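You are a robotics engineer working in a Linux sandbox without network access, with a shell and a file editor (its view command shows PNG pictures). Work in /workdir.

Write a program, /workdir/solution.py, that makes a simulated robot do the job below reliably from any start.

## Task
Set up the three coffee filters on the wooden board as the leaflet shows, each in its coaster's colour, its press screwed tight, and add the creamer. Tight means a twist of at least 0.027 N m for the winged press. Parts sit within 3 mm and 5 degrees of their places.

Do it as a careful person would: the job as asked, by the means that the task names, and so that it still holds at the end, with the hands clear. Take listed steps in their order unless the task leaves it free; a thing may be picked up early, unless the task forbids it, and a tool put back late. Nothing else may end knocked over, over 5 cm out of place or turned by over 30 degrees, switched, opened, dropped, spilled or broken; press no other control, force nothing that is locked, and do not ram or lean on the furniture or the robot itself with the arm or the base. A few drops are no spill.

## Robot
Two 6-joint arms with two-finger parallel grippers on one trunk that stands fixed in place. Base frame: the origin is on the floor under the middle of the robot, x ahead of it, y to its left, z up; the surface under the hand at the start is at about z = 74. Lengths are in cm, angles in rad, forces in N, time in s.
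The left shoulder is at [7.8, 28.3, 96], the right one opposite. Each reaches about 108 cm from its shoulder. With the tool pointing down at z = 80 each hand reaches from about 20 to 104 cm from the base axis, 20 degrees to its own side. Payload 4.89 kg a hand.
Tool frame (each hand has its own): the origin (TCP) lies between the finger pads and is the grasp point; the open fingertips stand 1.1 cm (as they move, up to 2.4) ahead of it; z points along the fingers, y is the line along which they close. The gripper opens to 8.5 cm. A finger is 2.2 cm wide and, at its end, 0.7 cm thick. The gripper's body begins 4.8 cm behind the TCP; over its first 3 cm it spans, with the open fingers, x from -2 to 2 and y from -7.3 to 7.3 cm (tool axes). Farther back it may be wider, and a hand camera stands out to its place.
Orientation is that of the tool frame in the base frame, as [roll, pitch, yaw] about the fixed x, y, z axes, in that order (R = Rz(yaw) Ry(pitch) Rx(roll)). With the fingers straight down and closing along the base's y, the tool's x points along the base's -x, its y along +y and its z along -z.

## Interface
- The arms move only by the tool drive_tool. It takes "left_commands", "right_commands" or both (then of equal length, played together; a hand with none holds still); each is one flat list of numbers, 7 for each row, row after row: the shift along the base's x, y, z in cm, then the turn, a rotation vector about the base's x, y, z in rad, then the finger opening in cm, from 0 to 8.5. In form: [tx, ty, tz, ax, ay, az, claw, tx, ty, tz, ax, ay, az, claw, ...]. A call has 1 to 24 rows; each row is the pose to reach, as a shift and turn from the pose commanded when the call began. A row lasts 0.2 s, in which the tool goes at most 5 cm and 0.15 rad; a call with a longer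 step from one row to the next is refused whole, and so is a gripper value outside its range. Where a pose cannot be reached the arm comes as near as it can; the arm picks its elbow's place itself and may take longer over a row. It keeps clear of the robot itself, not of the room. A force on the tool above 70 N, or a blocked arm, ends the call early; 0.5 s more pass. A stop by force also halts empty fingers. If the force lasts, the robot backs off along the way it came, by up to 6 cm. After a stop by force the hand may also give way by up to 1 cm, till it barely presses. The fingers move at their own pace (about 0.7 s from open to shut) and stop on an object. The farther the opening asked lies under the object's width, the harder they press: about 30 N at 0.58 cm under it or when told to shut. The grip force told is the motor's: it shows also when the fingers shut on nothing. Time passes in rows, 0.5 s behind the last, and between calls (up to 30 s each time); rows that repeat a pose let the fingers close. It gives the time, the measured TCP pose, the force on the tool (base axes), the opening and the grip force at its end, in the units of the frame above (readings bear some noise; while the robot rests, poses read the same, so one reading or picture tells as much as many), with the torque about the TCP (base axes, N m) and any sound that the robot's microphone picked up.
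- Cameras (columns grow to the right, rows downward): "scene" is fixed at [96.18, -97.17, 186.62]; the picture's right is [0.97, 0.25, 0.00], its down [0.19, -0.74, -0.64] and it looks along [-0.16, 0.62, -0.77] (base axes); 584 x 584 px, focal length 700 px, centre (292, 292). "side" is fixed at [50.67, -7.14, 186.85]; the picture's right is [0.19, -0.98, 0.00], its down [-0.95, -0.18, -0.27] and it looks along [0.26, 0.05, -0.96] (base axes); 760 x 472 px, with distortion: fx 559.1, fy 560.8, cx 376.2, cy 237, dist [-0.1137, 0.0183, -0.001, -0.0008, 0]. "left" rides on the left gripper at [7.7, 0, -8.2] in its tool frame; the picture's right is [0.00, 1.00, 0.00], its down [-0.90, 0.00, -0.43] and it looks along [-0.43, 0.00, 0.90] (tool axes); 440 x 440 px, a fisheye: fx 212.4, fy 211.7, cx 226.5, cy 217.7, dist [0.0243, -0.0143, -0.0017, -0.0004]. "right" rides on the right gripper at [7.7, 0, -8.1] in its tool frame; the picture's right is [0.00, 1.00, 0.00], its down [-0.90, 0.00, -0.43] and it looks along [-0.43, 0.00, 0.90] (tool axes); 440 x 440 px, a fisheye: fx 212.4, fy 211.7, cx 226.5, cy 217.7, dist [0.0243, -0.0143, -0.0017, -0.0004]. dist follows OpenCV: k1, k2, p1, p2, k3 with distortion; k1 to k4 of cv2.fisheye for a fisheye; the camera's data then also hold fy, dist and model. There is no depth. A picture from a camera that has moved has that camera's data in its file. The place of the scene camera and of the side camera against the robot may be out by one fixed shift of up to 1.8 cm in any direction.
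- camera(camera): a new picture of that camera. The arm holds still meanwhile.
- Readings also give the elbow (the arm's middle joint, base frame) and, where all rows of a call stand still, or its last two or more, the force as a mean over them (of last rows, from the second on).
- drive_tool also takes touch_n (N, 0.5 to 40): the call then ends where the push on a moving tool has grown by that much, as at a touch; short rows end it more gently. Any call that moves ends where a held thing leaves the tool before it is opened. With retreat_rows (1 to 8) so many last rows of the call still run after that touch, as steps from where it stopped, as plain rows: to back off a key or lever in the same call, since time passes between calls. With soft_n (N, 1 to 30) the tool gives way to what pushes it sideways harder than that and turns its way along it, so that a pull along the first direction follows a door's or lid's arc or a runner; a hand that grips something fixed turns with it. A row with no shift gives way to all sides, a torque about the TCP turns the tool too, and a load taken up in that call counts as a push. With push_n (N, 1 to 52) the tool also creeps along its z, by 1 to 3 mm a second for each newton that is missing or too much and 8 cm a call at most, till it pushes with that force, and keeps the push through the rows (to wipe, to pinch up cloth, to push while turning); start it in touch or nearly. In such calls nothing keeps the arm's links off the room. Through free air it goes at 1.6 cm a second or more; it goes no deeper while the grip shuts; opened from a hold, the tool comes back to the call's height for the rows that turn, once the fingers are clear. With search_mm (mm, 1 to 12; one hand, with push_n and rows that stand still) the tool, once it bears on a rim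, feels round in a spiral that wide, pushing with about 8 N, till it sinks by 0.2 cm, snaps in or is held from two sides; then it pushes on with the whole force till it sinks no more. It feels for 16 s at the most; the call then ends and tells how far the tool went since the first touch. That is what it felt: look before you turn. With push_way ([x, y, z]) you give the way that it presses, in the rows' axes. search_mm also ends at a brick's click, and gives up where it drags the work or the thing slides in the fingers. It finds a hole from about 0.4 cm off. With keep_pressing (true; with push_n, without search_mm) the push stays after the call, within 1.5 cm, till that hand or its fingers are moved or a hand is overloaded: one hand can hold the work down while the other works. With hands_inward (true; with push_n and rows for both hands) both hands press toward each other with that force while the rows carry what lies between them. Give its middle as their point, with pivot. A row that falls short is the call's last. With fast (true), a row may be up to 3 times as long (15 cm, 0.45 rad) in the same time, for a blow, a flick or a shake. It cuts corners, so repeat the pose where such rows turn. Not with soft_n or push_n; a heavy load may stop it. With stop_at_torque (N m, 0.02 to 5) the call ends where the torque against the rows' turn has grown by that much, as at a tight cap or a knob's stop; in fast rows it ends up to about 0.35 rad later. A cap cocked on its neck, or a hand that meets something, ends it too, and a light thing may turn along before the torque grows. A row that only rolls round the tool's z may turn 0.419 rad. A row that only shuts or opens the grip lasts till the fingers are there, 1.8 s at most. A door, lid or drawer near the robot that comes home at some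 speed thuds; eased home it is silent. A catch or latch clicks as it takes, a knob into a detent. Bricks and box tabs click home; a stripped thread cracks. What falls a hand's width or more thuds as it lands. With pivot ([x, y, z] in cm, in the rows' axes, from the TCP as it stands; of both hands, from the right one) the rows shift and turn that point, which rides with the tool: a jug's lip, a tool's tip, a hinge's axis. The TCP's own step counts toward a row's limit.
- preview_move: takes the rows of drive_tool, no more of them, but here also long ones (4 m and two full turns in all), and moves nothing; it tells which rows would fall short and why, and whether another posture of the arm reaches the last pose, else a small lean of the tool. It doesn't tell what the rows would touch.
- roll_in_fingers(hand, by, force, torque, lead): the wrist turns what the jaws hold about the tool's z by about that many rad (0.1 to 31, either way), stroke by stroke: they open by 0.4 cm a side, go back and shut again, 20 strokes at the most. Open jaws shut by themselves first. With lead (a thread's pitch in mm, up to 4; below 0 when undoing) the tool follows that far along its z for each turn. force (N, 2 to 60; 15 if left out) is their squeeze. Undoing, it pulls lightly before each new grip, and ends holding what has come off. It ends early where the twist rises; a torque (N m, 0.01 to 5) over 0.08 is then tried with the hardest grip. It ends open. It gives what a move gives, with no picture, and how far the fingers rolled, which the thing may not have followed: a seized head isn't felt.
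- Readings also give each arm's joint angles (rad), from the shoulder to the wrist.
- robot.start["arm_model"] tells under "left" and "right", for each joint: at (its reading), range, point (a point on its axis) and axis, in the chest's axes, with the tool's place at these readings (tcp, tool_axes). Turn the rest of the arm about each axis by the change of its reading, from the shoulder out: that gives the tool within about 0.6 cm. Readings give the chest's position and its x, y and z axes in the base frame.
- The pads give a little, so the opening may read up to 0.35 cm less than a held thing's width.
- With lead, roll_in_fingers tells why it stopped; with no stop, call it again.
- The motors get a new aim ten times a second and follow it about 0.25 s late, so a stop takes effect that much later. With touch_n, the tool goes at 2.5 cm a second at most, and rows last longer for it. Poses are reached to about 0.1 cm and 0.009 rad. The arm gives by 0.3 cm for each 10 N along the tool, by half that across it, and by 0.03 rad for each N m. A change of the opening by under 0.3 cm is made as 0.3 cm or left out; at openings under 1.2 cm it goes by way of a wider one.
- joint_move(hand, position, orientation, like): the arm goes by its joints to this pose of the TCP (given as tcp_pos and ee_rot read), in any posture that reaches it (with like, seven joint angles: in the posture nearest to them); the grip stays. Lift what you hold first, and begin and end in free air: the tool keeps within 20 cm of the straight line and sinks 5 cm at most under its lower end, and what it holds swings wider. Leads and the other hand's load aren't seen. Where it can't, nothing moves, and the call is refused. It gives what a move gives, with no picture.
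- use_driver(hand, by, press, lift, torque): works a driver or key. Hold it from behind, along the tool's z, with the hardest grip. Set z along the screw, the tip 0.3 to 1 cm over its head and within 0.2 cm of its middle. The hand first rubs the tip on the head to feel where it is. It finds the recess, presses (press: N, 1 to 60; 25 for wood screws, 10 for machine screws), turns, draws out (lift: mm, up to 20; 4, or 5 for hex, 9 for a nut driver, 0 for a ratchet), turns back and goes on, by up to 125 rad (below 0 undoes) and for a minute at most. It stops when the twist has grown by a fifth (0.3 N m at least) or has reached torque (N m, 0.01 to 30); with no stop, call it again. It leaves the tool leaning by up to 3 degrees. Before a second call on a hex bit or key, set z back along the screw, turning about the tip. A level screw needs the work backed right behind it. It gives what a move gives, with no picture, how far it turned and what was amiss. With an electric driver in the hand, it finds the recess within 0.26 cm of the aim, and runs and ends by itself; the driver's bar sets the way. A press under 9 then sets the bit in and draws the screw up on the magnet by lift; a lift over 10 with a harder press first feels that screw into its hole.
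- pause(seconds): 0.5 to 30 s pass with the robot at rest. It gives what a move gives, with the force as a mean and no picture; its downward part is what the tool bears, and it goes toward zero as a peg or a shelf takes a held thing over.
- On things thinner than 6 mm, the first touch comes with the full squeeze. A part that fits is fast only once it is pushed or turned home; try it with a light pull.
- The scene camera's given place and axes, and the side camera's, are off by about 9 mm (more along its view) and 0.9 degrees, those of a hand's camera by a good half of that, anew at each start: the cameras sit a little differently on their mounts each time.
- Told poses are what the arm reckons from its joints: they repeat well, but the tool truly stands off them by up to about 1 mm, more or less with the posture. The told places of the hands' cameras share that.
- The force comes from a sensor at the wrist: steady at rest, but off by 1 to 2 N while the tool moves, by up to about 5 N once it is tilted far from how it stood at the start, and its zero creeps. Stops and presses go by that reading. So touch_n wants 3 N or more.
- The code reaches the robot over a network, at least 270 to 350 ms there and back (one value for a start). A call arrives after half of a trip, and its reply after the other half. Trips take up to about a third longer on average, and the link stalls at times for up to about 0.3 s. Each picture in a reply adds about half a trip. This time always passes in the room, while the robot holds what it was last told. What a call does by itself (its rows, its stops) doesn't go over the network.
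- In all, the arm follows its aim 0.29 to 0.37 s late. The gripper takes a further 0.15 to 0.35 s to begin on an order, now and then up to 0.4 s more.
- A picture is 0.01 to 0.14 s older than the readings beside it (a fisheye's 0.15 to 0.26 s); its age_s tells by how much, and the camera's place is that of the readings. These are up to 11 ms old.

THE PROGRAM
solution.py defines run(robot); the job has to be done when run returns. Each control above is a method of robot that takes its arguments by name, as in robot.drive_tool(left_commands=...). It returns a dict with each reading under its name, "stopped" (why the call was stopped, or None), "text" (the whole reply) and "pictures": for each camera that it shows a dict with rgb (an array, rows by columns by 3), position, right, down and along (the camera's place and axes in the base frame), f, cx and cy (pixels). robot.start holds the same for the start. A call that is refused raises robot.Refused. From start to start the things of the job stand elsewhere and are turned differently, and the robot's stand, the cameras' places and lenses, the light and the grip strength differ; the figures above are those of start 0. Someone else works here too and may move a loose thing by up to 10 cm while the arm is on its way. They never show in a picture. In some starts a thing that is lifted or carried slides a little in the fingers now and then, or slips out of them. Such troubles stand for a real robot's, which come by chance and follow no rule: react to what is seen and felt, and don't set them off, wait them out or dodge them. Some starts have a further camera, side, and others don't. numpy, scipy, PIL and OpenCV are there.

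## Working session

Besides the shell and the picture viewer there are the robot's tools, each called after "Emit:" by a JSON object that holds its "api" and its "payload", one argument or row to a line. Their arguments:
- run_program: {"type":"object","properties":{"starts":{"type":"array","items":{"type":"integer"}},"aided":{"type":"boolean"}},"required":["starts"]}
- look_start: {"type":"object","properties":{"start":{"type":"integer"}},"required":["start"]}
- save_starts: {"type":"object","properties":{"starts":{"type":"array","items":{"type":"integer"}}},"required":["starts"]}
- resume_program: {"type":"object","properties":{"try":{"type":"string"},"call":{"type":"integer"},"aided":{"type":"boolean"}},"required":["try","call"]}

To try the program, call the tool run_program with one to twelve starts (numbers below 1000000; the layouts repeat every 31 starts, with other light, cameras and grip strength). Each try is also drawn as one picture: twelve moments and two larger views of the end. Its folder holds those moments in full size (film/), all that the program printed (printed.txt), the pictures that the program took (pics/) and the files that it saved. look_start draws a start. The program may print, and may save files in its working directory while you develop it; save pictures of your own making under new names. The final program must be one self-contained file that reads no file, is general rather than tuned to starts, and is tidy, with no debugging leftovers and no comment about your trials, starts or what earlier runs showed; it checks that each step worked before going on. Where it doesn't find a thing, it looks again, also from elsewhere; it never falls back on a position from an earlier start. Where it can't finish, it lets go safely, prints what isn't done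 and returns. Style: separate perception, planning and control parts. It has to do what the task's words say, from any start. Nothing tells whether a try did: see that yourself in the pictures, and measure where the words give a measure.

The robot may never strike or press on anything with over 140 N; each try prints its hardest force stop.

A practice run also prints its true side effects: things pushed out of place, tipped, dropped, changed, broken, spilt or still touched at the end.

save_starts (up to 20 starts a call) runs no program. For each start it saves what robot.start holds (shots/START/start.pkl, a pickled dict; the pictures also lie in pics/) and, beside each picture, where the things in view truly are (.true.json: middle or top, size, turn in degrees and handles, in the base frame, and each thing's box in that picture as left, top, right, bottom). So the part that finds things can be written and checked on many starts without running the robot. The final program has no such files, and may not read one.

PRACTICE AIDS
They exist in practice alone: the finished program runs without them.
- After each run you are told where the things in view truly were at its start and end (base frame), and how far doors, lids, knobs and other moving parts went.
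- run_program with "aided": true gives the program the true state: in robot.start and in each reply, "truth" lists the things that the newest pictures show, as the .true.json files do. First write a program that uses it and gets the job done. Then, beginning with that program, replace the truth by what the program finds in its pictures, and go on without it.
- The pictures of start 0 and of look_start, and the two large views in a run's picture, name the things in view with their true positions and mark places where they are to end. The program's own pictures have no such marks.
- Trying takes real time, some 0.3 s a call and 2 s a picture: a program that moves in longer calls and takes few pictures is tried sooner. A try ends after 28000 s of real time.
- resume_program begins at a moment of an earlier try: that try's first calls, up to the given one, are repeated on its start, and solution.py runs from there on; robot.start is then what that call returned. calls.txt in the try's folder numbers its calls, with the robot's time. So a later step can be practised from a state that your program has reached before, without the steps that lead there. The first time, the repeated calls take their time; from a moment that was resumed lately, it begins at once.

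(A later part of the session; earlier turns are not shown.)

```bash
cd /workdir && cat src/s3_control.py
```

```text
from s2_planning import *  # build: drop

# ============================================================================
# Control
# ============================================================================

ROW_SHIFT, ROW_TURN, MOST_ROWS = 4.5, 0.13, 23


class Slipped(Trouble):
    """The fingers no longer hold the part."""


class Rig:
    """The robot's hands and hand cameras, with a check after every move."""

    def __init__(self, robot):
        self.robot, self.state = robot, robot.start
        self.opening = {side: min(8.5, self.width(side)) for side in SIDES}
        self.held = dict.fromkeys(SIDES)

    def frame(self, side):
        frame = shift(*self.state[f"{side}_tcp_pos"])
        frame[:3, :3] = Rotation.from_euler("xyz", self.state[f"{side}_ee_rot"]).as_matrix()
        return frame

    def width(self, side):
        return self.state[f"{side}_grip_width"]

    def force(self, side):
        return np.array(self.state[f"{side}_force"])

    def twist(self, side):
        return self.state[f"{side}_torque"][2]

    def photograph(self, side):
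        return self.robot.camera(camera=side)["pictures"][side]

    def drive(self, side, frames, **options):
        """One call through the tool frames. Tells whether it ended at a touch or a search asked for."""
        start = self.frame(side)
        frames = np.array(frames)
        rows = np.column_stack([frames[:, :3, 3] - start[:3, 3],
                                Rotation.from_matrix(frames[:, :3, :3] @ start[:3, :3].T).as_rotvec(),
                                np.full(len(frames), self.opening[side])])
        try:
            self.state = self.robot.drive_tool(**{f"{side}_commands": rows.ravel().tolist()}, **options)
        except self.robot.Refused as refusal:
            raise Trouble(f"a move was refused: {refusal}") from refusal
        stopped = self.state["stopped"] or ""
        if self.held[side] is not None and ("left the tool" in stopped or not self.holds(side)):
            self.held[side] = None
            raise Slipped("it slipped out of the fingers")
        if stopped and "as was asked" not in stopped and "search_mm" not in options:
            raise Trouble(stopped)
        return bool(stopped)

    def holds(self, side):
        return self.state[f"{side}_grip_force"] > 8 and self.width(side) > self.opening[side] + 0.25

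    def follow(self, side, poses, pace=1.0):
        """Goes through the poses in free air, easing in and out of each leg."""
        calls = [[]]
        for a, b in zip(poses, poses[1:]):
            steps = max(np.linalg.norm(b[:3] - a[:3]) / ROW_SHIFT, np.linalg.norm(b[3:] - a[3:]) / ROW_TURN) / pace
            if steps < 0.01:
                continue
            legs = np.linspace(a, b, int(steps / (MOST_ROWS - 4)) + 2)
            count = int(steps / (len(legs) - 1)) + 3
            speeds = np.minimum(np.minimum(np.arange(count), np.arange(count)[::-1]) * 0.4 + 0.35, 1)
            while speeds.max() / speeds.sum() * steps / (len(legs) - 1) > 1:
                speeds = np.insert(speeds, count // 2, 1.0)
            for first, last in zip(legs, legs[1:]):
                if len(calls[-1]) + len(speeds) > MOST_ROWS:
                    calls.append([])
                calls[-1] += list(first + np.cumsum(speeds)[:, None] / speeds.sum() * (last - first))
        for rows in filter(None, calls):
            self.drive(side, tool_frames(np.array(rows + rows[-1:])))
            error = inverse(tool_frames(rows[-1])[0]) @ self.frame(side)
            if np.linalg.norm(error[:3, 3]) > 0.8 or Rotation.from_matrix(error[:3, :3]).magnitude() > 4 * DEG:
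                raise Trouble("the arm fell short of a pose")

    def shift_to(self, side, goal, pace=0.6):
        """A straight move in free air."""
        self.follow(side, ARMS[side].poses(np.array([self.frame(side), goal])), pace)

    def feel_to(self, side, goal, step=0.45, touch=4.0):
        """A slow straight move that ends at a touch. Tells whether it did."""
        a, b = ARMS[side].poses(np.array([self.frame(side), goal]))
        rows = densify(np.array([a, b]), step, 0.03)[1:]
        for first in range(0, len(rows), MOST_ROWS):
            if self.drive(side, tool_frames(rows[first:first + MOST_ROWS]), touch_n=touch):
                return True
        return False

    def feel_for_hole(self, side):
        """Circles with a light push downwards until what the hand holds sinks in."""
        self.drive(side, [self.frame(side)], push_n=4, search_mm=3, push_way=[0, 0, -1])

    def open_to(self, side, opening):
        self.held[side] = None
        if abs(opening - self.opening[side]) > 0.01:
            self.opening[side] = opening
            self.drive(side, [self.frame(side)])

    def close_on(self, side, width):
        """Shuts the fingers on something that thick, or raises."""
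        self.open_to(side, max(0.0, width - 0.8))
        if not self.holds(side) or abs(self.width(side) - width) > 0.5:
            found = self.width(side)
            self.open_to(side, opening_for(max(width, found)))
            raise Trouble(f"the fingers shut to {found:.1f} cm, not to {width:.1f} cm")
        self.held[side] = width

    def spin(self, side, angle, rise=0.0, **options):
        """Turns the upright tool about its axis, after a rise if one is given."""
        start = shift(z=rise) @ self.frame(side)
        turns = [start @ turn(-Z * share) for share in np.linspace(0, angle, int(abs(angle) / 0.36) + 2)[1:]]
        self.drive(side, [start] * (3 if rise else 0) + turns + turns[-1:], **options)


class Winder:
    """Turns an upright wing clockwise, and takes hold of it anew when the wrist runs out of travel."""

    OPENING, RISE = 1.8, 2.8
    GIVE = 0.05     # cm that the arm yields to each newton of push

    def __init__(self, rig, side, point, span, wing):
        """point: where the TCP holds the wing; span: the headings open to the tool; wing: the wing's heading."""
        self.rig, self.side, self.point = rig, side, point
        self.low, self.high = span
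        self.angle = self.high - (self.high - wing) % np.pi
        self.idle_twist = self.push = 0.0

    def frame(self, rise=0.0):
        return shift(z=rise) @ tool_frame(*self.point, self.angle)

    def take_hold(self):
        self.rig.shift_to(self.side, self.frame(1.7))
        if self.rig.feel_to(self.side, self.frame(), 0.35):
            raise Trouble("the fingers did not get round the wing")
        self.idle_twist = self.rig.twist(self.side)
        self.rig.close_on(self.side, PRESS.width)

    def ease_off(self):
        """Takes the push off, which lets the arm, and with it the work, spring back onto the axis."""
        self.rig.drive(self.side, [shift(z=self.GIVE * self.push) @ self.rig.frame(self.side)] * 3)
        self.push = 0.0

    def let_go(self, back=0.0):
        self.rig.open_to(self.side, self.OPENING)
        self.rig.spin(self.side, back, self.RISE)
        self.angle += back

    def wind(self, amount, push):
        """Turns the wing while pushing it down. Returns the twist, in N m, that it met at the end."""
        while amount > 0.01:
            if self.angle - amount < self.low and self.angle + np.pi <= self.high:
                self.let_go(np.pi)
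                self.take_hold()
            stroke = min(amount, self.angle - self.low, np.pi)
            self.rig.spin(self.side, -stroke, push_n=push)
            self.angle, self.push, amount = self.angle - stroke, push, amount - stroke
        return self.rig.twist(self.side) - self.idle_twist
```

```bash
cd /workdir && cat src/s4_job.py
```

```text
from s1_perception import *  # build: drop
from s3_control import *  # build: drop

# ============================================================================
# The job
# ============================================================================

# Views of the coasters that show how a hand camera sits: slant, and heading from the arm's own.
CALIBRATION_VIEWS = ((0, 0), (0, 75), (35, 30), (35, -35), (0, -75))
# Points of the table, from the middle coaster, that each hand looks at to find the parts.
SURVEY_POINTS = {"left": ((-12, 16), (-8, 40), (18, 40), (14, 14)),
                 "right": ((14, -14), (22, -42), (-8, -45), (-12, -18))}
# How far beside its place a part is aimed, try after try, while it catches on a rim.
AIMS = np.vstack([np.zeros((2, 3)), circle(0.15, 0, 6)[[0, 3, 1, 4, 2, 5]]])
TRIES = 4
TIGHT_TWIST = 0.027
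PUSH, HARD_PUSH = 14.0, 22.0    # N; the push on a press keeps its cup from turning along too soon


class Moved(Trouble):
    """A part is not where the plan had it, but somewhere near the point."""

    def __init__(self, message, point):
        super().__init__(message)
        self.point = point


class Job:
    def __init__(self, robot):
        self.rig, self.world = Rig(robot), World()
        self.planner = Planner(self.world)
        self.mounts = {side: np.eye(4) for side in SIDES}
        self.loads = dict.fromkeys(SIDES)
        self.busy = "right"
        self.stacks = {colour: [] for colour in (*COLOURS, "grey")}
        self.tight = set()

    # ---- moving and looking ------------------------------------------------

    def use(self, side):
        """Makes this hand the one that works; the other one leaves the table."""
        other = SIDES[1 - SIDES.index(side)]
        if np.linalg.norm((self.rig.frame(other) - self.planner.park(other))[:3]) > 1.0:
            self.go(other, self.planner.park(other))
        self.busy = side

    def go(self, side, goal):
        load = self.loads[side]
        way = self.planner.route(side, self.rig.frame(side), goal, max(self.rig.width(side), self.rig.opening[side]),
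                                 load, self.rig.frame(SIDES[1 - SIDES.index(side)]))
        if way is None:
            raise Trouble("there is no clear way")
        self.rig.follow(side, way, 1.0 if load is None else 0.7)

    def look(self, side):
        pieces = []
        for hand in SIDES:
            frame, load = self.rig.frame(hand), self.loads[hand]
            own = hand_pieces(self.rig.width(hand))
            pieces += [(carry(frame, piece.centres), piece.radius) for piece in (own[:-3] if hand == side else own)]
            arm = ARMS[hand].solve(frame[None])[2][0]
            pieces += [(centre[None], radius + 0.5) for centre, radius in zip(arm, Arm.RADII)]
            if load is not None:
                load.part.frame = frame @ load.frame
        return Picture(self.rig.photograph(side), pieces, self.mounts[side], self.world)

    def look_at(self, side, point, distance, slant=0.0, direction=None):
        self.planner.wary = True
        try:
            self.use(side)
            views = self.planner.viewpoints(side, point, distance, self.rig.frame(side), slant, direction)
            if not views:
                raise Trouble("there is no place to look from")
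            self.go(side, views[0])
        finally:
            self.planner.wary = False
        self.rig.open_to(side, 8.5)
        return self.look(side)

    def circle_round(self, point, distance, count):
        """Yields views of a point, one from above and the others from different sides."""
        side = self.busy if abs(point[1]) < 25 else SIDES[int(point[1] < 0)]
        own = heading(point[:2] - Arm.BASE[:2] * [1, ARMS[side].sign])
        for slant, direction in ((12, None), (35, own + 45 * DEG), (35, own - 45 * DEG))[:count]:
            yield self.look_at(side, point, distance, slant * DEG, direction)

    # ---- getting to know the table -----------------------------------------

    def find_board(self):
        for side in SIDES:
            start = self.rig.frame(side)
            self.rig.shift_to(side, tool_frame(min(start[0, 3], 60), np.clip(start[1, 3], -25, 25), 103), 1.0)
        self.rig.shift_to("left", self.planner.park("left"), 1.0)
        for x, y, angle in ((70, -5, 0), (68, -5, 40), (74, -15, 0), (62, 5, 20)):
            self.rig.shift_to("right", tool_frame(x, y, 100, angle * DEG), 1.0)
            found = find_coasters(self.look("right"))
            if found:
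                self.world.board, self.world.colours = found
                return
        raise Trouble("the board with its coasters is not to be seen")

    def survey(self, side, distance=34, slant=0.0):
        return [self.look_at(side, (self.world.board @ shift(*point))[:3, 3], distance, slant)
                for point in SURVEY_POINTS[side]]

    def get_bearings(self):
        """Finds the board, how the hand cameras sit, the leaflet and the parts."""
        world = self.world
        if world.board is None:
            self.find_board()
        row = carry(world.board, np.array([[0, -3.5, BOARD_HEIGHT + COASTER_HEIGHT]]))[0]
        views = {}
        for side in SIDES[::-1]:
            own = -25 * ARMS[side].sign
            views[side] = [self.look_at(side, row, 24, slant * DEG, (own + angle) * DEG)
                           for slant, angle in CALIBRATION_VIEWS] + self.survey(side)
        board, mounts, support = calibrate(views, world.board)
        if support < SURE:
            raise Trouble("the coasters do not show where the cameras sit")
        world.board, self.mounts = board, mounts

        def interpreted():
            for side in SIDES:
                for picture in views[side]:
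                    picture.interpret(self.mounts[side], world)
            return views["left"] + views["right"]

        world.leaflet = find_leaflet(interpreted(), world.board)
        world.parts = []
        world.parts += find_parts(interpreted(), world, ALL_PARTS)
        self.search()

    def search(self, near=None):
        """Looks for the parts that are missing: near a point first, then all over the table."""
        world, pictures = self.world, []
        rounds = [partial(self.circle_round, np.append(near[:2], TABLE), 32, 2)] if near is not None else []
        rounds += [partial(self.survey, side, distance, slant * DEG) for distance, slant in ((34, 0), (28, 30))
                   for side in sorted(SIDES, key=lambda side: side != self.busy)]
        for take_pictures in rounds:
            if not world.missing():
                break
            for picture in take_pictures():
                self.forget_gone(picture)
                pictures.append(picture)
            for part in find_parts(pictures, world, world.missing(), fallen=True):
                close = list(self.circle_round(part.middle, 24, 3))
                world.parts += find_parts(close, world, world.missing(), fallen=True)

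    def forget_gone(self, picture):
        """Forgets the loose parts that the picture no longer shows at their places, and returns them."""
        parts = self.world.parts
        gone = [part for part in parts if not part.placed and part.on_table and is_gone(picture, part, parts)]
        for part in gone:
            print(f"the {part} is no longer where it was")
            self.world.forget(part)
        return gone

    # ---- taking and putting ------------------------------------------------

    def pick(self, transfer):
        rig, (part, side, grip) = self.rig, transfer[:3]
        self.use(side)
        if rig.opening[side] < opening_for(grip.width):
            rig.open_to(side, opening_for(grip.width))
        self.go(side, backed_off(grip.frame))
        picture = self.look(side)
        if gone := self.forget_gone(picture):
            raise Moved("the table has changed", gone[0].middle)
        target = self.regrip(picture, part, grip.frame, 1.0)
        rig.open_to(side, opening_for(grip.width))
        rig.shift_to(side, backed_off(target, 5.0))
        try:
            if rig.feel_to(side, target):
                raise Trouble(f"the fingers touched something on their way to the {part}")
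            target = self.regrip(self.look(side), part, target, 0.5)
            if np.linalg.norm((target - rig.frame(side))[:3, 3]) > 0.15:
                rig.feel_to(side, target, 0.1)
            rig.close_on(side, grip.width)
        except Trouble:
            rig.shift_to(side, backed_off(rig.frame(side)))
            raise
        tool, lift = rig.frame(side), lift_of(part)
        held = inverse(tool) @ part.frame
        gripped = held @ shift(z=np.mean(part.kind.band) if grip.firm else part.kind.height / 2)
        self.loads[side] = Load(part, shift(y=-gripped[1, 3]) @ held)
        rig.shift_to(side, lift @ tool, 0.3)

    def regrip(self, picture, part, tool, limit):
        """The tool frame of a grip, moved with the part to where the picture shows it."""
        middle, bearing = part.middle, part.bearing
        frame = find_again(picture, part, self.world.parts)
        if frame is None:
            self.world.forget(part)
            raise Moved(f"the {part} is not where it was", middle)
        part.frame = frame
        turned = wrap(part.bearing - bearing, np.pi)
        if np.linalg.norm(part.middle - middle) > limit or abs(turned) > 20 * DEG:
            raise Moved(f"the {part} has moved", part.middle)
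        return shift(*part.middle) @ turn(Z * turned * (part.lying or part.kind is PRESS)) @ shift(*-middle) @ tool

    def measure_load(self, side, picture):
        part, tool = self.loads[side].part, self.rig.frame(side)
        frame = fit_in_hand(picture, tool, part, self.world.parts)
        if frame is not None:
            part.frame = frame
            self.loads[side] = Load(part, inverse(tool) @ frame)

    def tool_at(self, side, goal):
        """The best tool frame that has the held part at the goal."""
        options = self.planner.placings(side, self.loads[side], self.rig.width(side), goal, self.rig.frame(side))
        if not options:
            raise Trouble("the hand cannot reach the place as it holds the part")
        return options[0][1]

    def aim(self, side, goal, bearer):
        """Looks at how the part sits in the hand, and at its bearer. Returns the goal as it then stands."""
        view = shift(z=goal.sink + HOVER) @ self.tool_at(side, goal)
        if bearer is not None:
            rim = carry(bearer.frame, circle(2.6, bearer.kind.height, 16))
            view = self.planner.sight_of(side, view, self.rig.width(side), self.loads[side], rim)
        self.go(side, view)
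        picture = self.look(side)
        self.measure_load(side, picture)
        if bearer is None:
            return goal
        self.locate(picture, bearer)
        return goal._replace(spot=shift(*(bearer.frame - goal.spot)[:2, 3]) @ goal.spot)

    def bring(self, side, goal, bearer=None):
        """Lowers the held part onto the goal until it bears. Returns the frame that the part has there."""
        rig = self.rig
        for offset in AIMS:
            aimed = self.aim(side, goal, bearer)
            tool, load = shift(*offset) @ self.tool_at(side, aimed), self.loads[side]
            hover = shift(z=goal.sink + HOVER) @ tool
            self.go(side, hover)
            over, *stages = self.planner.lowering(side, load, rig.width(side), tool, goal)
            rig.shift_to(side, over, 0.4)
            if not any(rig.feel_to(side, stage, 0.22, 3.0) for stage in stages):
                raise Trouble("nothing bore the part where it should stand")
            short = ((rig.frame(side) - tool) @ load.frame)[2, 3]
            if short < (0.35 if bearer and load.part.kind is not PRESS else 0.8):
                return shift(*-offset) @ tool @ load.frame
            rig.shift_to(side, hover, 0.3)
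        raise Trouble("the part does not go into its place")

    def locate(self, picture, part):
        """Corrects where a coaster or a set-up part stands."""
        frame, fit = fit_on_stack(picture, part, self.world.parts)
        if fit.support < 0.35:
            raise Trouble(f"the {part} is not to be seen at its place")
        part.frame = shift(*(frame - part.frame)[:2, 3]) @ part.frame

    def release(self, side, frame):
        self.loads[side].part.frame = frame
        self.loads[side] = None
        self.rig.open_to(side, min(8.5, self.rig.width(side) + 1.4))
        self.rig.shift_to(side, backed_off(self.rig.frame(side), APPROACH - 1), 0.4)

    def put_aside(self, side, goal):
        part = self.loads[side].part
        self.release(side, self.bring(side, goal))
        if tilt_of(part.frame) > 5 * DEG and (part.kind is not PRESS or abs(part.frame[2, 0]) < 0.9):
            self.world.forget(part)
            self.search(part.middle)

    def fetch(self, kind, colour):
        """Gets a part for the step into a hand, moving it or its neighbours first if need be. Returns the hand."""
        goal = self.goal_for(kind, colour)
        for _ in range(6):
            if not self.world.loose(kind, colour):
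                self.search()
            parts = self.world.loose(kind, colour)
            if not parts:
                raise Trouble("no such part is to be seen")
            direct = [transfer for part in parts if (transfer := self.planner.transfer(part, [goal], self.busy))]
            try:
                if direct:
                    best = min(direct, key=lambda transfer: transfer.cost)
                    self.pick(best)
                    return best.side
                self.make_room(parts)
            except Moved as change:
                print(change)
                self.search(change.point)
        raise Trouble("the part could not be brought within reach")

    def make_room(self, parts):
        """Moves one of the parts to a free spot or, if none can be taken, a near neighbour."""
        neighbours = sorted((other for other in self.world.parts if not other.placed and other not in parts),
                            key=lambda other: min(np.linalg.norm(other.middle - part.middle) for part in parts))
        transfer = self.planner.staging(parts, self.busy) or self.planner.staging(neighbours[:3], self.busy)
        if transfer is None:
            raise Trouble("no hand can take the part")
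        self.pick(transfer)
        self.put_aside(transfer.side, transfer.goal)

    # ---- checking the stacks -----------------------------------------------

    def seat_of(self, kind, colour):
        return self.world.coaster(colour) @ shift(z=kind.seat)

    def goal_for(self, kind, colour):
        return Goal(self.seat_of(kind, colour), all_round(UPRIGHT), kind.sink, tuple(self.stacks[colour]))

    def next_kind(self, colour):
        kinds = (CREAMER,) if colour == "grey" else STACK
        return next(iter(kinds[len(self.stacks[colour]):]), None)

    def add(self, part, colour):
        part.placed = True
        self.stacks[colour].append(part)

    def confirm(self, colour, pictures):
        """Whether any of the pictures shows the top part of a stack sitting right.

        If none does, the part counts as loose again where it is seen, or else as missing.
        """
        stack, seen = self.stacks[colour], []
        part = stack[-1]
        for picture in pictures:
            frame, fit = (fit_in_cup(picture, part, stack[2]) if part.kind is PRESS
                          else fit_on_stack(picture, part, self.world.parts, loose=True))
            if fit.support >= SURE:
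                if sits_right(part.kind, inverse(self.seat_of(part.kind, colour)) @ frame):
                    return True
                seen.append((fit.support, frame))
        stack.pop().placed = False
        if part.kind is PRESS:
            self.tight.discard(colour)
        if seen:
            part.frame = max(seen, key=lambda entry: entry[0])[1]
        else:
            self.world.forget(part)
        return False

    def views_of(self, colour):
        stack = self.stacks[colour]
        height = stack[-1].middle[2] - TABLE + 2.0 if stack else BOARD_HEIGHT + COASTER_HEIGHT
        return self.circle_round((self.world.coaster(colour) @ shift(z=height))[:3, 3], 23, 3)

    def inspect(self, colour):
        """Brings what is known of a stack up to date, also when a part has dropped onto it."""
        while self.stacks[colour] and not self.confirm(colour, self.views_of(colour)):
            print(f"the top of the {colour} stack is not as it should be")
        kind = self.next_kind(colour)
        for tint in {colour, "grey"}:
            if (kind, tint) in self.world.missing():
                part = Part(kind, tint, self.seat_of(kind, colour))
                self.world.parts.append(part)
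                self.add(part, colour)
                self.confirm(colour, self.views_of(colour))

    # ---- the steps ---------------------------------------------------------

    def set_up(self, kind, colour):
        stack = self.stacks[colour]
        side = self.fetch(kind, colour)
        part = self.loads[side].part
        coaster = Part(SMALL_COASTER if kind is CREAMER else COASTER, colour,
                       self.world.coaster(colour) @ shift(z=BOARD_HEIGHT))
        place = self.bring(side, self.goal_for(kind, colour), stack[:3][-1] if stack else coaster)
        self.add(part, colour)
        if kind is PRESS:
            self.thread_on(side)
        self.release(side, place)
        if kind is not PRESS and not self.confirm(colour, itertools.chain([self.look(side)], self.views_of(colour))):
            raise Trouble("it does not sit right")

    def thread_on(self, side):
        """Gets a press that bears on the post in its cup down over it, to where the thread begins."""
        for _ in range(3):
            if (self.rig.frame(side) @ self.loads[side].frame)[2, 3] < TABLE + (THREAD_START + PRESS.seat) / 2:
                return
            self.rig.feel_for_hole(side)

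    def tighten(self, colour):
        """Screws a press down until its cup turns along against more than the twist asked for."""
        rig, stack = self.rig, self.stacks[colour]
        cup, press = stack[2:4]
        point = (self.world.coaster(colour) @ shift(z=THREAD_START + PRESS.band[0] + fingertip(PRESS.width)))[:3, 3]
        side, span = self.planner.screwing(point, stack, self.busy)
        self.use(side)
        self.go(side, Winder(rig, side, point, span, press.bearing).frame(3.2))
        rig.open_to(side, Winder.OPENING)
        picture = self.look(side)
        self.locate(picture, cup)
        press.frame = shift(*(cup.frame - press.frame)[:2, 3]) @ press.frame
        frame, fit = fit_in_cup(picture, press, cup)
        if fit.support < SURE or not sits_right(PRESS, inverse(self.seat_of(PRESS, colour)) @ frame):
            raise Trouble("the press is not to be seen upright in its cup")
        winder = Winder(rig, side, point, span, heading(frame[:, 0]))
        try:
            winder.take_hold()
            self.screw_down(winder, cup)
            self.tight.add(colour)
            self.align(winder, cup)
            winder.ease_off()
        finally:
            winder.let_go()
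            press.frame = shift(*point[:2], TABLE + THREAD_END) @ turn(Z * winder.angle)

    def knobs(self, side, cup):
        cup.frame = fit_knobs(self.look(side), cup, self.world.parts)
        return cup.bearing

    def screw_down(self, winder, cup):
        winder.wind(4.5 * np.pi, PUSH)
        push, followed, before = PUSH, 0, self.knobs(winder.side, cup)
        for _ in range(16):
            twist = winder.wind(np.pi / 2, push)
            after = self.knobs(winder.side, cup)
            followed = followed + 1 if abs(wrap(before - after, np.pi)) > 65 * DEG else 0
            print("SCREW", round(wrap(before - after, np.pi) / DEG), round(twist, 3), push)  # debug
            if followed >= 2 and twist > 1.5 * TIGHT_TWIST:
                return
            push, before = HARD_PUSH if followed >= 2 else push, after
        raise Trouble("the press does not get tight")

    def align(self, winder, cup):
        """Turns the tight press on, and its cup with it, until the knobs point along the board."""
        for _ in range(5):
            error = (cup.bearing - heading(self.world.board[:, 1])) % np.pi
            if abs(wrap(error, np.pi)) < 2 * DEG:
                return
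            winder.wind(error - 12 * DEG if error > 30 * DEG else error, PUSH)
            self.knobs(winder.side, cup)

    def steps(self):
        """The next step of each stack that is not finished, in the leaflet's order."""
        todo = []
        for colour in self.world.colours[:2] + ("grey",) + self.world.colours[2:]:
            kind = self.next_kind(colour)
            if kind is LID and colour not in self.tight:
                todo.append(Step(STACK.index(PRESS), f"screwing the {colour} filter's press tight",
                                 partial(self.tighten, colour)))
            elif kind is CREAMER:
                todo.append(Step(0, "the creamer", partial(self.set_up, kind, colour)))
            elif kind is not None:
                todo.append(Step(STACK.index(kind), f"the {kind.name} of the {colour} filter",
                                 partial(self.set_up, kind, colour)))
        return sorted(todo, key=lambda step: step.level)

    # ---- coping with trouble -----------------------------------------------

    def recover(self):
        """After a trouble: an empty hand, clear of everything, and the table near it known again."""
        rig, side = self.rig, self.busy
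        point = rig.frame(side)[:3, 3]
        self.free_hand(side)
        if rig.frame(side)[2, 3] < TABLE + 22:
            rig.shift_to(side, self.planner.retreat(side, rig.frame(side), rig.width(side)), 0.4)
        for colour in self.stacks:
            if np.linalg.norm(self.world.coaster(colour)[:2, 3] - point[:2]) < 12:
                self.inspect(colour)
        if not self.world.missing():
            self.forget_gone(next(self.circle_round(np.append(point[:2], TABLE), 28, 1)))
        self.search(point)

    def free_hand(self, side):
        """Puts down what the hand holds; what it has lost counts as missing."""
        for way in (self.put_away, self.put_away, self.put_straight_down):
            if self.loads[side] is not None and self.rig.held[side] is not None:
                self.attempt("putting a part down", partial(way, side))
        if self.loads[side] is not None:
            self.world.forget(self.loads[side].part)
            self.loads[side] = None
            self.rig.open_to(side, min(8.5, self.rig.opening[side] + 1.6))

    def put_away(self, side):
        rig, part = self.rig, self.loads[side].part
        rig.feel_to(side, shift(z=part.kind.sink + HOVER) @ rig.frame(side))
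        self.measure_load(side, self.look(side))
        goal = self.planner.way_out(side, self.loads[side], rig.width(side), rig.frame(side))
        if goal is None:
            raise Trouble("there is no free spot within reach")
        self.put_aside(side, goal)

    def put_straight_down(self, side):
        rig = self.rig
        rig.feel_to(side, shift(z=TABLE - rig.frame(side)[2, 3]) @ rig.frame(side))
        part = self.loads[side].part
        self.world.forget(part)
        self.release(side, part.frame)

    @staticmethod
    def attempt(name, action, tries=1):
        """Whether the action worked. No fault may end the job while a hand still holds something."""
        for _ in range(tries):
            try:
                action()
                return True
            except Exception as trouble:
                print(f"trouble with {name}: {trouble}")
                _fault(trouble)  # debug
        return False

    def work(self):
        """Does the steps, then checks the stacks and mends what is amiss."""
        failures = Counter()
        for _ in range(3):
            while todo := [step for step in self.steps() if failures[step.name] < TRIES]:
                if self.attempt(todo[0].name, todo[0].action):
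                    print("done:", todo[0].name)
                else:
                    failures[todo[0].name] += 1
                    self.attempt("clearing up", self.recover, 3)
            before = [step.name for step in self.steps()]
            for colour in self.stacks:
                self.attempt(f"checking the {colour} stack", partial(self.inspect, colour), 2)
            if [step.name for step in self.steps()] == before:
                return

    def do(self):
        if not self.attempt("finding the things", self.get_bearings, 3):
            print("NOT DONE: the whole job")
            return
        self.work()
        for side in SIDES:
            self.attempt("moving the hands clear", partial(self.use, side), 2)
        for step in self.steps():
            print(f"NOT DONE: {step.name}, and what comes after it there")


Step = namedtuple("Step", "level name action")


def run(robot):
    Job(robot).do()
```

```bash
cd /workdir && cat src/s1_perception.py
```

```text
from s0_model import *  # build: drop

# ============================================================================
# Perception
# ============================================================================

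BALL = unit(np.array([way for way in itertools.product((-1.0, 0.0, 1.0), repeat=3) if any(way)])) * 1.05
FIELD = 57 * DEG
SURE = 0.42     # the share of an outline that must meet edges to prove that the thing is there


def ramp(values, low, high):
    return np.clip((values - low) / (high - low), 0, 1)


def sample(image, pixels):
    """The image at pixel positions of any shape (..., 2); zero outside it."""
    grid = pixels.reshape(-1, pixels.shape[-2], 2).astype(np.float32)
    return cv2.remap(image, grid[..., 0], grid[..., 1], cv2.INTER_LINEAR).reshape(pixels.shape[:-1] + image.shape[2:])


class Picture:
    """A hand camera's picture, with what in it is robot, what is table, and the colour of each pixel."""

    def __init__(self, data, robot_pieces, mount, world):
        self.focal, self.centre = np.array([data["f"], data["fy"]]), np.array([data["cx"], data["cy"]])
        self.distortion = np.append(np.asarray(data["dist"])[::-1], 1.0)
        self.told = shift(*data["position"])
        self.told[:3, :3] = np.column_stack([data["right"], data["down"], data["along"]])
        self.rgb, self.shape = data["rgb"], data["rgb"].shape[:2]
        self.robot = [(centres[:, None] + radius * BALL).reshape(-1, 3) for centres, radius in robot_pieces]
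        self.interpret(mount, world)

    def interpret(self, mount, world):
        """Reads the picture with what is now known of the camera's mount and of the table."""
        self.frame = self.told @ mount
        self.back, self.eye = inverse(self.frame), self.frame[:3, 3]
        offsets = (np.dstack(np.meshgrid(*map(np.arange, self.shape[::-1]))) - self.centre) / self.focal
        angles = np.linspace(0, 1.6, 400)
        angle = np.interp(np.linalg.norm(offsets, axis=-1), angles * np.polyval(self.distortion, angles ** 2), angles)
        rays = np.dstack([unit(offsets) * np.sin(angle)[..., None], np.cos(angle)]) @ self.frame[:3, :3].T
        ground = self.eye + rays * ((TABLE - self.eye[2]) / np.minimum(rays[..., 2], -1e-3))[..., None]
        self.clear = (angle < FIELD) & ~self.silhouette(self.robot, 3)
        if world.board is None:
            self.table = self.clear & (np.abs(ground[..., 0] - 72) < 25) & (np.abs(ground[..., 1]) < 45)
        else:
            local = carry(inverse(world.board), ground)[..., :2]
            low, high = np.transpose(TABLE_SPAN)
            self.table = self.clear & ((local > low + 0.8) & (local < high - 0.8)).all(-1)
            self.table &= ~self.silhouette(world.furniture(), 2)
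        self.read_colours()

    def lens(self, points):
        """Pixels of points given in the camera's frame."""
        angle = np.arctan2(np.linalg.norm(points[..., :2], axis=-1), points[..., 2])
        radius = angle * np.polyval(self.distortion, np.minimum(angle, 1.2) ** 2)
        return unit(points[..., :2]) * radius[..., None] * self.focal + self.centre

    def project(self, points):
        return self.lens(points @ self.back[:3, :3].T + self.back[:3, 3])

    def silhouette(self, clouds, grown=0):
        """The pixels that convex clouds of points cover, grown by so many pixels."""
        mask = np.zeros(self.shape, np.uint8)
        for cloud in clouds:
            local = carry(self.back, cloud)
            local = local[unit(local)[:, 2] > np.cos(85 * DEG)]
            if len(local) > 2:
                cv2.fillConvexPoly(mask, cv2.convexHull(np.round(self.lens(local) * 16).astype(np.int32)), 1, shift=4)
        return cv2.dilate(mask, np.ones((2 * grown + 1,) * 2)) > 0

    def covered(self, parts, grown=0):
        return self.silhouette([carry(part.frame, solid.corners) for part in parts for solid in part.kind.solids], grown)

    def read_colours(self):
        """Sorts pixels by how their hue differs from the table's, which takes out light and colour cast."""
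        rgb = self.rgb.astype(np.float32) + 3
        smooth = np.log(cv2.GaussianBlur(rgb, (0, 0), 0.9))
        logs = np.dstack([smooth[..., 0] - smooth[..., 1], smooth[..., 2] - smooth[..., 1], smooth.mean(-1)])
        wood = np.median(logs[self.table if self.table.sum() > 500 else self.clear], axis=0)
        self.image = cv2.GaussianBlur(rgb, (0, 0), 0.6) / np.float32(np.exp(wood[2]))
        self.hues = logs - wood
        red, blue = self.hues[..., 0], self.hues[..., 1]
        self.tints = {"red": ramp(red, 0.2, 0.4) * ramp(blue, -0.55, -0.3),
                      "gold": ramp(-blue, 0.22, 0.4),
                      "blue": ramp(blue - red, 0.7, 1.0)}
        self.tints["grey"] = ramp(blue - red, 0.06, 0.16) * (1 - self.tints["blue"])
        self.wood = np.clip(1 - sum(self.tints.values()), 0, 1)

    def sharpness(self, point):
        """Pixels per square cm of a level surface at the point; zero where the view is poor."""
        way = self.eye - point
        distance = np.linalg.norm(way)
        if way[2] < 0.35 * distance or not sample(self.clear.view(np.uint8), self.project(point + 2 * BALL)).any():
            return 0.0
        return self.focal.prod() * way[2] / distance ** 3


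# A shape to be seen in a picture: its frame is in the camera's, and below the floor it is hidden.
Outline = namedtuple("Outline", "picture usable kind frame floor", defaults=[-1.0])
Fit = namedtuple("Fit", "values support count")


def fit_edges(place, start, spread, reaches):
    """Moves outlines onto the edges in pictures.

    place(values) lists the outlines. spread: how far each value is expected to lie from its
    start. reaches: how far, in cm, each round looks for an edge. The support is the share of
    the outlines that met one.
    """
    values, prior = np.array(start, float), np.diag(1 / np.array(spread, float) ** 2)
    for reach in reaches:
        varied = [place(values + step) for step in 1e-4 * np.eye(len(values))]
        slopes, offsets, weights = [np.zeros((0, len(values)))], [np.zeros(0)], [np.zeros(0)]
        for index, (picture, usable, kind, frame, floor) in enumerate(place(values)):
            points, tangents = kind.outline(inverse(frame)[:3, 3])
            pixels = picture.lens(carry(frame, points))
            seen = (sample(usable.view(np.uint8), pixels) > 0) & (points[:, 2] > floor)
            if not seen.any():
                continue
            points, tangents, pixels = points[seen], tangents[seen], pixels[seen]
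            normals = unit(picture.lens(carry(frame, points + 0.01 * tangents)) - pixels)[:, ::-1] * [-1, 1]
            scale = picture.focal[0] / np.linalg.norm(frame[:3, 3])
            offset, weight = nearest_edges(picture.image, pixels, normals, max(0.9, reach * scale))
            slopes.append(np.column_stack([((picture.lens(carry(other[index].frame, points)) - pixels) * normals).sum(1)
                                           for other in varied]) / 1e-4)
            offsets.append(offset)
            weights.append(weight)
        slope, offset, weight = map(np.concatenate, (slopes, offsets, weights))
        values += np.linalg.solve(slope.T @ (slope * weight[:, None]) + prior,
                                  slope.T @ (weight * offset) - prior @ (values - start))
    return Fit(values, weight.mean() if len(weight) else 0.0, len(weight))


def nearest_edges(image, pixels, normals, reach):
    """Offsets along the normals to the best edge nearby, and how much to trust each."""
    steps = np.arange(-3 * reach - 1, 3 * reach + 1.01, 0.25)
    profiles = sample(image, pixels[:, None] + steps[:, None] * normals[:, None])
    change = np.linalg.norm(profiles[:, 6:] - profiles[:, :-6], axis=2)
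    peaks = change[:, 1:-1] * ((change[:, 1:-1] >= change[:, 2:]) & (change[:, 1:-1] > change[:, :-2]))
    steps = steps[4:-4]
    scores = peaks ** 2 / (peaks ** 2 + 0.12 ** 2) * np.exp(-(steps / reach) ** 2 / 2)
    return steps[scores.argmax(1)], scores.max(1)


def find_coasters(picture):
    """The board's frame and the colours of its three large coasters in their order, or None."""
    cell = 0.25
    xs, ys = np.arange(50, 100, cell), np.arange(-45, 45, cell)
    pixels = picture.project(np.dstack([*np.meshgrid(xs, ys, indexing="ij"),
                                        np.full((len(xs), len(ys)), TABLE + BOARD_HEIGHT + COASTER_HEIGHT)]))
    radius = np.hypot(*np.meshgrid(*[np.arange(-20, 21) * cell] * 2))
    ring, hole, round_it = (radius > 2.5) & (radius < 3.3), radius < 1.5, (radius > 4.2) & (radius < 5)
    template = ring / ring.sum() - hole / hole.sum() - round_it / round_it.sum()
    scores = {colour: cv2.dilate(cv2.filter2D(sample(picture.tints[colour] * picture.clear, pixels), -1, template),
                                 np.ones((3, 3))) for colour in COLOURS}
    best = (0.35, None)
    for angle, order in itertools.product(np.arange(-12, 13, 2) * DEG, itertools.permutations(COLOURS)):
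        along = np.array([-np.sin(angle), np.cos(angle)]) / cell
        row = [np.roll(scores[colour], np.round(-place * along).astype(int), (0, 1))
               for colour, place in zip(order, COASTER_PLACES)]
        total = (np.min(row, axis=0) + np.mean(row, axis=0)) / 2
        i, j = np.unravel_index(total.argmax(), total.shape)
        if total[i, j] > best[0]:
            best = (total[i, j], (shift(xs[i], ys[j], TABLE) @ turn(Z * angle), order))
    return best[1]


def calibrate(pictures, board):
    """The true mounts of the hand cameras and the board's frame, from views of the coasters."""
    sides = list(pictures)
    coasters = [(COASTER, y) for y in COASTER_PLACES] + [(SMALL_COASTER, CREAMER_PLACE)]

    def unpack(values):
        return (board @ shift(*values[:2]) @ turn(Z * values[2]),
                {side: nudge(values[3 + 6 * i:]) for i, side in enumerate(sides)})

    def place(values):
        frame, mounts = unpack(values)
        seen = [(picture, inverse(picture.told @ mounts[side]) @ frame) for side in sides for picture in pictures[side]]
        return [Outline(picture, picture.clear, kind, local @ shift(0, y, BOARD_HEIGHT))
                for picture, local in seen for kind, y in coasters]

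    spread = [1.0, 1.0, 0.05] + ([0.4] * 3 + [0.008] * 3) * len(sides)
    fit = fit_edges(place, np.zeros(len(spread)), spread, (1.0, 1.0, 0.8, 0.8, 0.6, 0.6, 0.35, 0.35, 0.2, 0.15, 0.1, 0.1))
    return (*unpack(fit.values), fit.support)


def find_leaflet(pictures, board):
    """The frame under the middle of the leaflet's lower edge: paper just inside its border, wood just outside."""
    def border(inset):
        half = LEAFLET_WIDTH / 2 - inset
        flat = ([(y, inset) for y in np.linspace(-18, 18, 13)]
                + [(y, up) for y in (-half, half) for up in np.linspace(2, 14, 6)])
        return np.array([(up * np.sin(LEAFLET_LEAN), y, LEAFLET_FOOT + up * np.cos(LEAFLET_LEAN)) for y, up in flat])

    frame = board @ shift(x=25)
    for step, count in ((2.5, 4), (1.0, 3), (0.4, 3)):
        steps = np.arange(-count, count + 1) * step
        frames = np.array([frame @ shift(x, y) @ turn(Z * angle * 1.5 * DEG)
                           for x, y, angle in itertools.product(steps, repeat=3)])
        score = sum(sign * sample((2 * picture.wood - 1) * picture.table,
                                  picture.project(carry(frames, border(-sign * step)))).sum(1)
                    for picture in pictures for sign in (-1, 1))
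        frame = frames[score.argmax()]
    return frame


Sighting = namedtuple("Sighting", "gain quality kind frame")
CELL = 0.2


def evidence(picture, colour, others):
    """Per pixel: 1 where it has the colour, -1 where it is bare table, 0 where it tells nothing."""
    return (picture.tints[colour] - picture.wood) * (picture.table & ~picture.covered(others, 2))


def best_views(pictures, point, count):
    ranked = sorted(((picture.sharpness(point), index) for index, picture in enumerate(pictures)), reverse=True)
    return [index for sharpness, index in ranked[:count] if sharpness > 0]


def template(kind, frame, eye, half):
    """The silhouette that the eye sees on the level z = 0, in cells: 1 where it shows the thing's colour.

    A polished press mirrors the table in the faces that throw the view downwards; they are 2.
    """
    def cells(points):
        flat = eye + (points - eye) * eye[2] / np.maximum(eye[2] - points[..., 2:], 2.0)
        return np.round((flat[..., :2] / CELL + half) * 16).astype(np.int32)

    layers = np.zeros((2 * half + 1, 2 * half + 1), np.uint8)
    for solid in kind.solids if (eye - frame[:3, 3]) @ frame[:3, 2] > 0 else kind.solids[::-1]:
        cv2.fillConvexPoly(layers, cv2.convexHull(cells(carry(frame, solid.corners))), 1 + (kind is PRESS), shift=4)
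        if kind is PRESS:
            facets = solid.facets @ frame[:3, :3].T + frame[:3, 3]
            normals = unit(np.cross(facets[:, 2] - facets[:, 0], facets[:, 3] - facets[:, 1]))
            sight = unit(eye - frame[:3, 3])
            facing = normals @ sight
            gleaming = (facing > 0) & (2 * facing * normals[:, 2] - sight[2] > 0.05)
            cv2.fillPoly(layers, list(cells(facets[gleaming])), 1, shift=4)
    return layers


def match_silhouettes(pictures, maps, kind, rests, spot, reach=3.0):
    """For each way the kind may rest near the spot: where its silhouettes fit the evidence best."""
    corners = carry(rests[0], kind.corners)
    level = corners[:, 2].mean()
    centre, span = np.append(spot, TABLE + level), int(reach / CELL)
    gains, areas = np.zeros((2, len(rests), 2 * span + 1, 2 * span + 1))
    for index in best_views(pictures, centre, 4):
        picture, eye = pictures[index], pictures[index].eye - centre
        stretch = np.abs(corners[:, 2] - level).max() * (np.hypot(*eye[:2]) + 4) / max(eye[2] - level, 2.0)
        half = int(min(np.hypot(*corners[:, :2].T).max() + stretch + 0.5, 12) / CELL)
        steps = np.arange(-half - span, half + span + 1) * CELL
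        patch = sample(maps[index], picture.project(centre + np.dstack(np.meshgrid(steps, steps, [0.0]))))
        mirrored = np.maximum(0.6 * patch, 0.06 * patch)
        weight = picture.sharpness(centre) * CELL ** 2
        for number, rest in enumerate(rests):
            layers = template(kind, shift(z=-level) @ rest, eye, half)
            for layer, values in ((1, patch), (2, mirrored))[:1 + (kind is PRESS)]:
                shape = (layers == layer).astype(np.float32)
                gains[number] += weight * cv2.matchTemplate(values, shape, cv2.TM_CCORR)
                areas[number] += weight * cv2.matchTemplate(np.abs(values), shape, cv2.TM_CCORR)
    found = []
    for rest, gain, area in zip(rests, gains, areas):
        peak = np.unravel_index(gain.argmax(), gain.shape)
        top = np.argwhere(gain >= gain[peak] - 0.03 * abs(gain[peak]))
        middle = top[np.abs(top - peak).max(1) <= 3].mean(0)[::-1]
        frame = shift(*(spot + (middle - span) * CELL), TABLE) @ rest
        found.append(Sighting(gain[peak], gain[peak] / (area[peak] + 20), kind, frame))
    return found


def coloured_spots(pictures, maps, board):
    """Places on the table where the views agree that something of the colour stands."""
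    cell = 0.5
    xs, ys = (np.arange(*span, cell) for span in TABLE_SPAN)
    points = carry(board, np.dstack([*np.meshgrid(xs, ys, indexing="ij"), np.full((len(xs), len(ys)), 1.4)]))
    total, weights = 0.0, 1e-2
    for picture, values in zip(pictures, maps):
        way = picture.eye - points
        values = sample(values, picture.project(points)) * picture.focal.prod() * way[..., 2] / np.linalg.norm(way, axis=-1) ** 3
        total, weights = total + np.maximum(values, 0), weights + np.abs(values)
    share = cv2.GaussianBlur(ramp(total / (weights + 2), 0.3, 0.7), (0, 0), 1.2 / cell)
    peaks = np.argwhere((share >= cv2.dilate(share, np.ones((9, 9)))) & (share > 0.05))
    spots = []
    for peak in sorted(map(tuple, peaks), key=lambda peak: -share[peak]):
        if all(np.linalg.norm(points[peak][:2] - spot) > 2.5 for spot in spots):
            spots.append(points[peak][:2])
    return spots[:8]


def in_front(picture, part, others):
    """The usable pixels for a part: no robot, and none of the parts that stand nearer to the camera."""
    distance = np.linalg.norm(part.middle - picture.eye)
    return picture.clear & ~picture.covered(
        [other for other in others if other is not part and np.linalg.norm(other.middle - picture.eye) < distance], 2)


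def fit_loose(pictures, part, others, free=False):
    """Refines where a loose part stands or lies: on the table or, if free, at any height and tilt."""
    views = [(picture, in_front(picture, part, others)) for picture in pictures]
    spot = shift(*part.middle)
    rest = inverse(spot) @ part.frame

    def frame(values):
        return spot @ nudge(values) @ rest

    turning = 0.2 if part.kind is PRESS or part.lying else 1e-4
    spread = (0.5, 0.5, 0.4, 0.1, 0.1, turning) if free else (0.5, 0.5, 1e-4, 1e-5, 1e-5, turning)
    reaches = (0.5, 0.4, 0.3, 0.25) * (free and len(pictures) > 1) + (0.2, 0.15, 0.12, 0.08, 0.05)
    fit = fit_edges(lambda values: [Outline(picture, usable, part.kind, picture.back @ frame(values))
                                    for picture, usable in views], np.zeros(6), spread, reaches)
    return frame(fit.values), fit


def turned_to_knobs(pictures, cup):
    """The cup's frame, turned about its axis to where its dark knobs stand out from what is beside them."""
    frames = np.array([cup.frame @ turn(Z * angle) for angle in np.arange(0, 360, 2) * DEG])
    points = carry(frames, np.array(list(itertools.product((2.85, 3.1, 3.35), (-0.2, 0, 0.2), (3.5, 3.8)))))
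    back, tally = inverse(cup.frame), np.zeros((2, len(frames)))
    for picture in pictures:
        pixels = picture.project(points)
        hidden = CUP.solids[0].hides(carry(back, points).reshape(-1, 3), carry(back, picture.eye[None])[0])
        seen = ~hidden.reshape(len(frames), -1) * sample(picture.clear.view(np.uint8), pixels)
        hues = sample(picture.hues, pixels)
        strange = np.hypot(hues[..., 0] + 0.15, hues[..., 1] - 0.2) + 0.7 * hues[..., 2]
        beside = np.minimum(np.roll(strange, 9, 0), np.roll(strange, -9, 0))
        likeness = np.clip(beside - strange, -0.1, 0.6) - 0.5 * np.clip(strange, 0, 1)
        tally += [(likeness * seen).mean(1), seen.mean(1)]
    score, count = sum(np.roll(tally, step + half, 1) for step in range(-2, 3) for half in (0, 90))
    lowest = points[..., 2].min(1)
    return frames[np.where(np.minimum(lowest, np.roll(lowest, 90)) > TABLE, score / (count + 1.5), -np.inf).argmax()]


def settle_on(pictures, sightings, colour, others, fallen):
    """Of rival sightings at one place, the part whose outline meets the most edges."""
    rivals = []
    for sighting in sightings:
        alike = any(rival.kind is sighting.kind and rival.frame[:3, 2] @ sighting.frame[:3, 2] > 0.9
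                    and abs(rival.frame[:3, 0] @ sighting.frame[:3, 0]) > 0.8 for rival in rivals)
        if not alike and sighting.gain > 0.55 * sightings[0].gain and len(rivals) < 8:
            rivals.append(sighting)
    best, best_score = None, -np.inf
    for rival in rivals:
        part = Part(rival.kind, colour, rival.frame)
        views = [pictures[index] for index in best_views(pictures, part.middle, 3)]
        if part.kind is CUP:
            part.frame = turned_to_knobs(views, part)
        part.frame, fit = fit_loose(views, part, others)
        if fallen and len(views) > 1 and fit.support < 0.5:
            frame, leaning = fit_loose(views, part, others, free=True)
            if leaning.support > fit.support + 0.12:
                part.frame, fit = frame, leaning._replace(support=leaning.support - 0.08)
        score = fit.support + 0.3 * rival.gain / sightings[0].gain
        if fit.support > 0.25 and score > best_score:
            best, best_score = part, score
            best.note = (round(rival.gain), round(rival.quality, 2), round(fit.support, 2))  # build: drop
    return best


def find_parts(pictures, world, wanted, fallen=False):
    """Those of the wanted (kind, colour) that the pictures show, beside the parts already known.

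    The presses come last: they are faint, and would be seen in any other grey thing.
    """
    found, wanted = [], list(wanted)
    for colour, presses in [(colour, False) for colour in (*COLOURS, "grey")] + [("grey", True)]:
        progress = True
        while progress and (kinds := [kind for kind in RESTS if (kind, colour) in wanted and (kind is PRESS) == presses]):
            maps = [evidence(picture, colour, world.parts + found) for picture in pictures]
            places = [sorted((sighting for kind in kinds for rests in RESTS[kind] + FALLEN[kind] * fallen
                              for sighting in match_silhouettes(pictures, maps, kind, rests, spot)),
                             key=lambda sighting: -sighting.gain)
                      for spot in coloured_spots(pictures, maps, world.board)]
            progress = False
            for sightings in sorted(places, key=lambda sightings: -sightings[0].gain):
                sightings = [sighting for sighting in sightings
                             if sighting.quality > (0.35 if presses else 0.45) and (sighting.kind, colour) in wanted
                             and sighting.gain > max(25, 0.5 * sightings[0].gain)
                             and not any(overlap(sighting, part) for part in world.parts + found)]
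                part = settle_on(pictures, sightings, colour, world.parts + found, fallen) if sightings else None
                if part is not None:
                    found.append(part)
                    wanted.remove((part.kind, colour))
                    progress = True
    return found


def overlap(sighting, part):
    middle = (sighting.frame @ shift(z=sighting.kind.height / 2))[:2, 3]
    return np.linalg.norm(middle - part.middle[:2]) < 0.75 * (sighting.kind.radius + part.kind.radius)


def is_gone(picture, part, others):
    """Whether the picture clearly shows bare table where the part was."""
    if picture.sharpness(part.middle) < 25:
        return False
    values = evidence(picture, part.colour, [other for other in others if other is not part])
    shown = np.abs(values[picture.covered([part])]).sum() / picture.sharpness(part.middle)
    sighting = match_silhouettes([picture], [values], part.kind, [rest_of(part)], part.middle[:2], 0.6)[0]
    return shown > 2.0 * part.kind.radius ** 2 and sighting.quality < (0.25 if part.kind is PRESS else 0.35)


def find_again(picture, part, others):
    """The frame of a loose part that is still about where it was, or None."""
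    others = [other for other in others if other is not part]
    frame, fit = fit_loose([picture], part, others, free=not part.on_table)
    if fit.support < SURE and part.on_table and picture.sharpness(part.middle):
        rests = all_round(rest_of(part), range(-30, 31, 6) if part.lying or part.kind is PRESS else [0])
        best = max(match_silhouettes([picture], [evidence(picture, part.colour, others)], part.kind, rests,
                                     part.middle[:2]), key=lambda sighting: sighting.gain)
        if best.quality < 0.35:
            return None
        frame, fit = max((frame, fit), fit_loose([picture], Part(part.kind, part.colour, best.frame), others),
                         key=lambda entry: entry[1].support)
    if fit.support < 0.28:
        return None
    return turned_to_knobs([picture], Part(CUP, part.colour, frame)) if part.kind is CUP else frame


def fit_pose(picture, usable, kind, frame, axes, spread, starts=(np.zeros(6),), floor=-1.0, lead=0.04,
             reaches=(0.2, 0.15, 0.12, 0.08, 0.05, 0.05)):
    """Refines a frame by small shifts and turns along the given axes, from the best of several starts.

    The first start is the expected one, and is kept unless another has more support by the lead.
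    """
    def moved(values):
        return axes @ nudge(values) @ inverse(axes) @ frame

    fits = [fit_edges(lambda values: [Outline(picture, usable, kind, picture.back @ moved(values), floor)],
                      start, spread, reaches) for start in starts]
    fit = max(fits, key=lambda fit: fit.support + lead * (fit is fits[0]))
    return moved(fit.values), fit


def fit_in_hand(picture, tool, part, others):
    """The frame of the held part, which may have slid or swung between the pads; None if too little of it shows."""
    down = -tool[2, :3]
    slides = [np.append(depth * down, np.zeros(3)) for depth in (0, 0.35, 0.7, 1.1, -0.35)]
    swings = [np.array([0, 0, 0, 0, angle * DEG, 0]) for angle in (-16, -8, 8, 16)]
    frame, fit = fit_pose(picture, in_front(picture, part, others), part.kind, part.frame, tool,
                          (0.08, 0.05, 0.08, 0.002, 0.012, 0.002), slides + swings, lead=0.08)
    return frame if fit.support > 0.35 and fit.count > 45 else None


def fit_on_stack(picture, part, others, loose=False):
    """The frame of a part on its coaster or stack; if loose, it may also sit high or askew."""
    spread = (0.3, 0.3, 0.25, 0.04, 0.04, 1e-4) if loose else (0.3, 0.3, 0.05, 1e-4, 1e-4, 1e-4)
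    starts = [np.zeros(6)] + [np.append(step, np.zeros(3)) for step in circle(0.3, 0, 4)]
    if loose:
        starts += [np.array([0, 0, 0.4, *(0.14 * way[:2]), 0]) for way in circle(1, 0, 4)] + [0.9 * np.eye(6)[2]]
    floor = part.kind.sink - 0.05 if part.kind in (GLASS, CREAMER, PLATE, CUP) else -1.0
    return fit_pose(picture, in_front(picture, part, others), part.kind, part.frame, shift(*part.frame[:3, 3]),
                    spread, starts, floor)


def fit_knobs(picture, cup, others):
    """The frame of a cup on its stack, with the heading that its knobs now have."""
    frame = fit_on_stack(picture, cup, others)[0]
    frame = turned_to_knobs([picture], Part(CUP, cup.colour, shift(*(frame - cup.frame)[:2, 3]) @ cup.frame))
    return fit_pose(picture, in_front(picture, cup, others), CUP, frame, shift(*frame[:3, 3]),
                    (0.1, 0.1, 1e-4, 1e-5, 1e-5, 0.1), floor=CUP.sink, reaches=(0.15, 0.1, 0.08, 0.05, 0.05))[0]


def fit_in_cup(picture, press, cup):
    """The frame of a press that stands in a cup, with its wing at any heading."""
    opening = picture.silhouette([carry(cup.frame, circle(2.2, CUP.height, 20))])
    above = picture.silhouette([carry(press.frame, np.vstack([circle(1.3, z, 12) for z in (3.6, 5.6)]))])
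    starts = [np.array([0, 0, TABLE + level - press.frame[2, 3], 0, 0, angle * DEG])
              for level in (THREAD_START, THREAD_END, PRESS.seat) for angle in range(0, 180, 15)]
    return fit_pose(picture, picture.clear & (opening | above), PRESS, press.frame, shift(*press.frame[:3, 3]),
                    (0.1, 0.1, 0.2, 0.02, 0.02, 0.2), starts, reaches=(0.15, 0.1, 0.08, 0.05))


def sits_right(kind, offset):
    """Whether a part that stands so far off its seat is home; a press may be anywhere on its thread."""
    lowest = THREAD_END - PRESS.seat if kind is PRESS else 0.0
    return (np.linalg.norm(offset[:2, 3]) < 0.55 and lowest - 0.4 < offset[2, 3] < 0.35
            and tilt_of(offset) < 4.5 * DEG)
```

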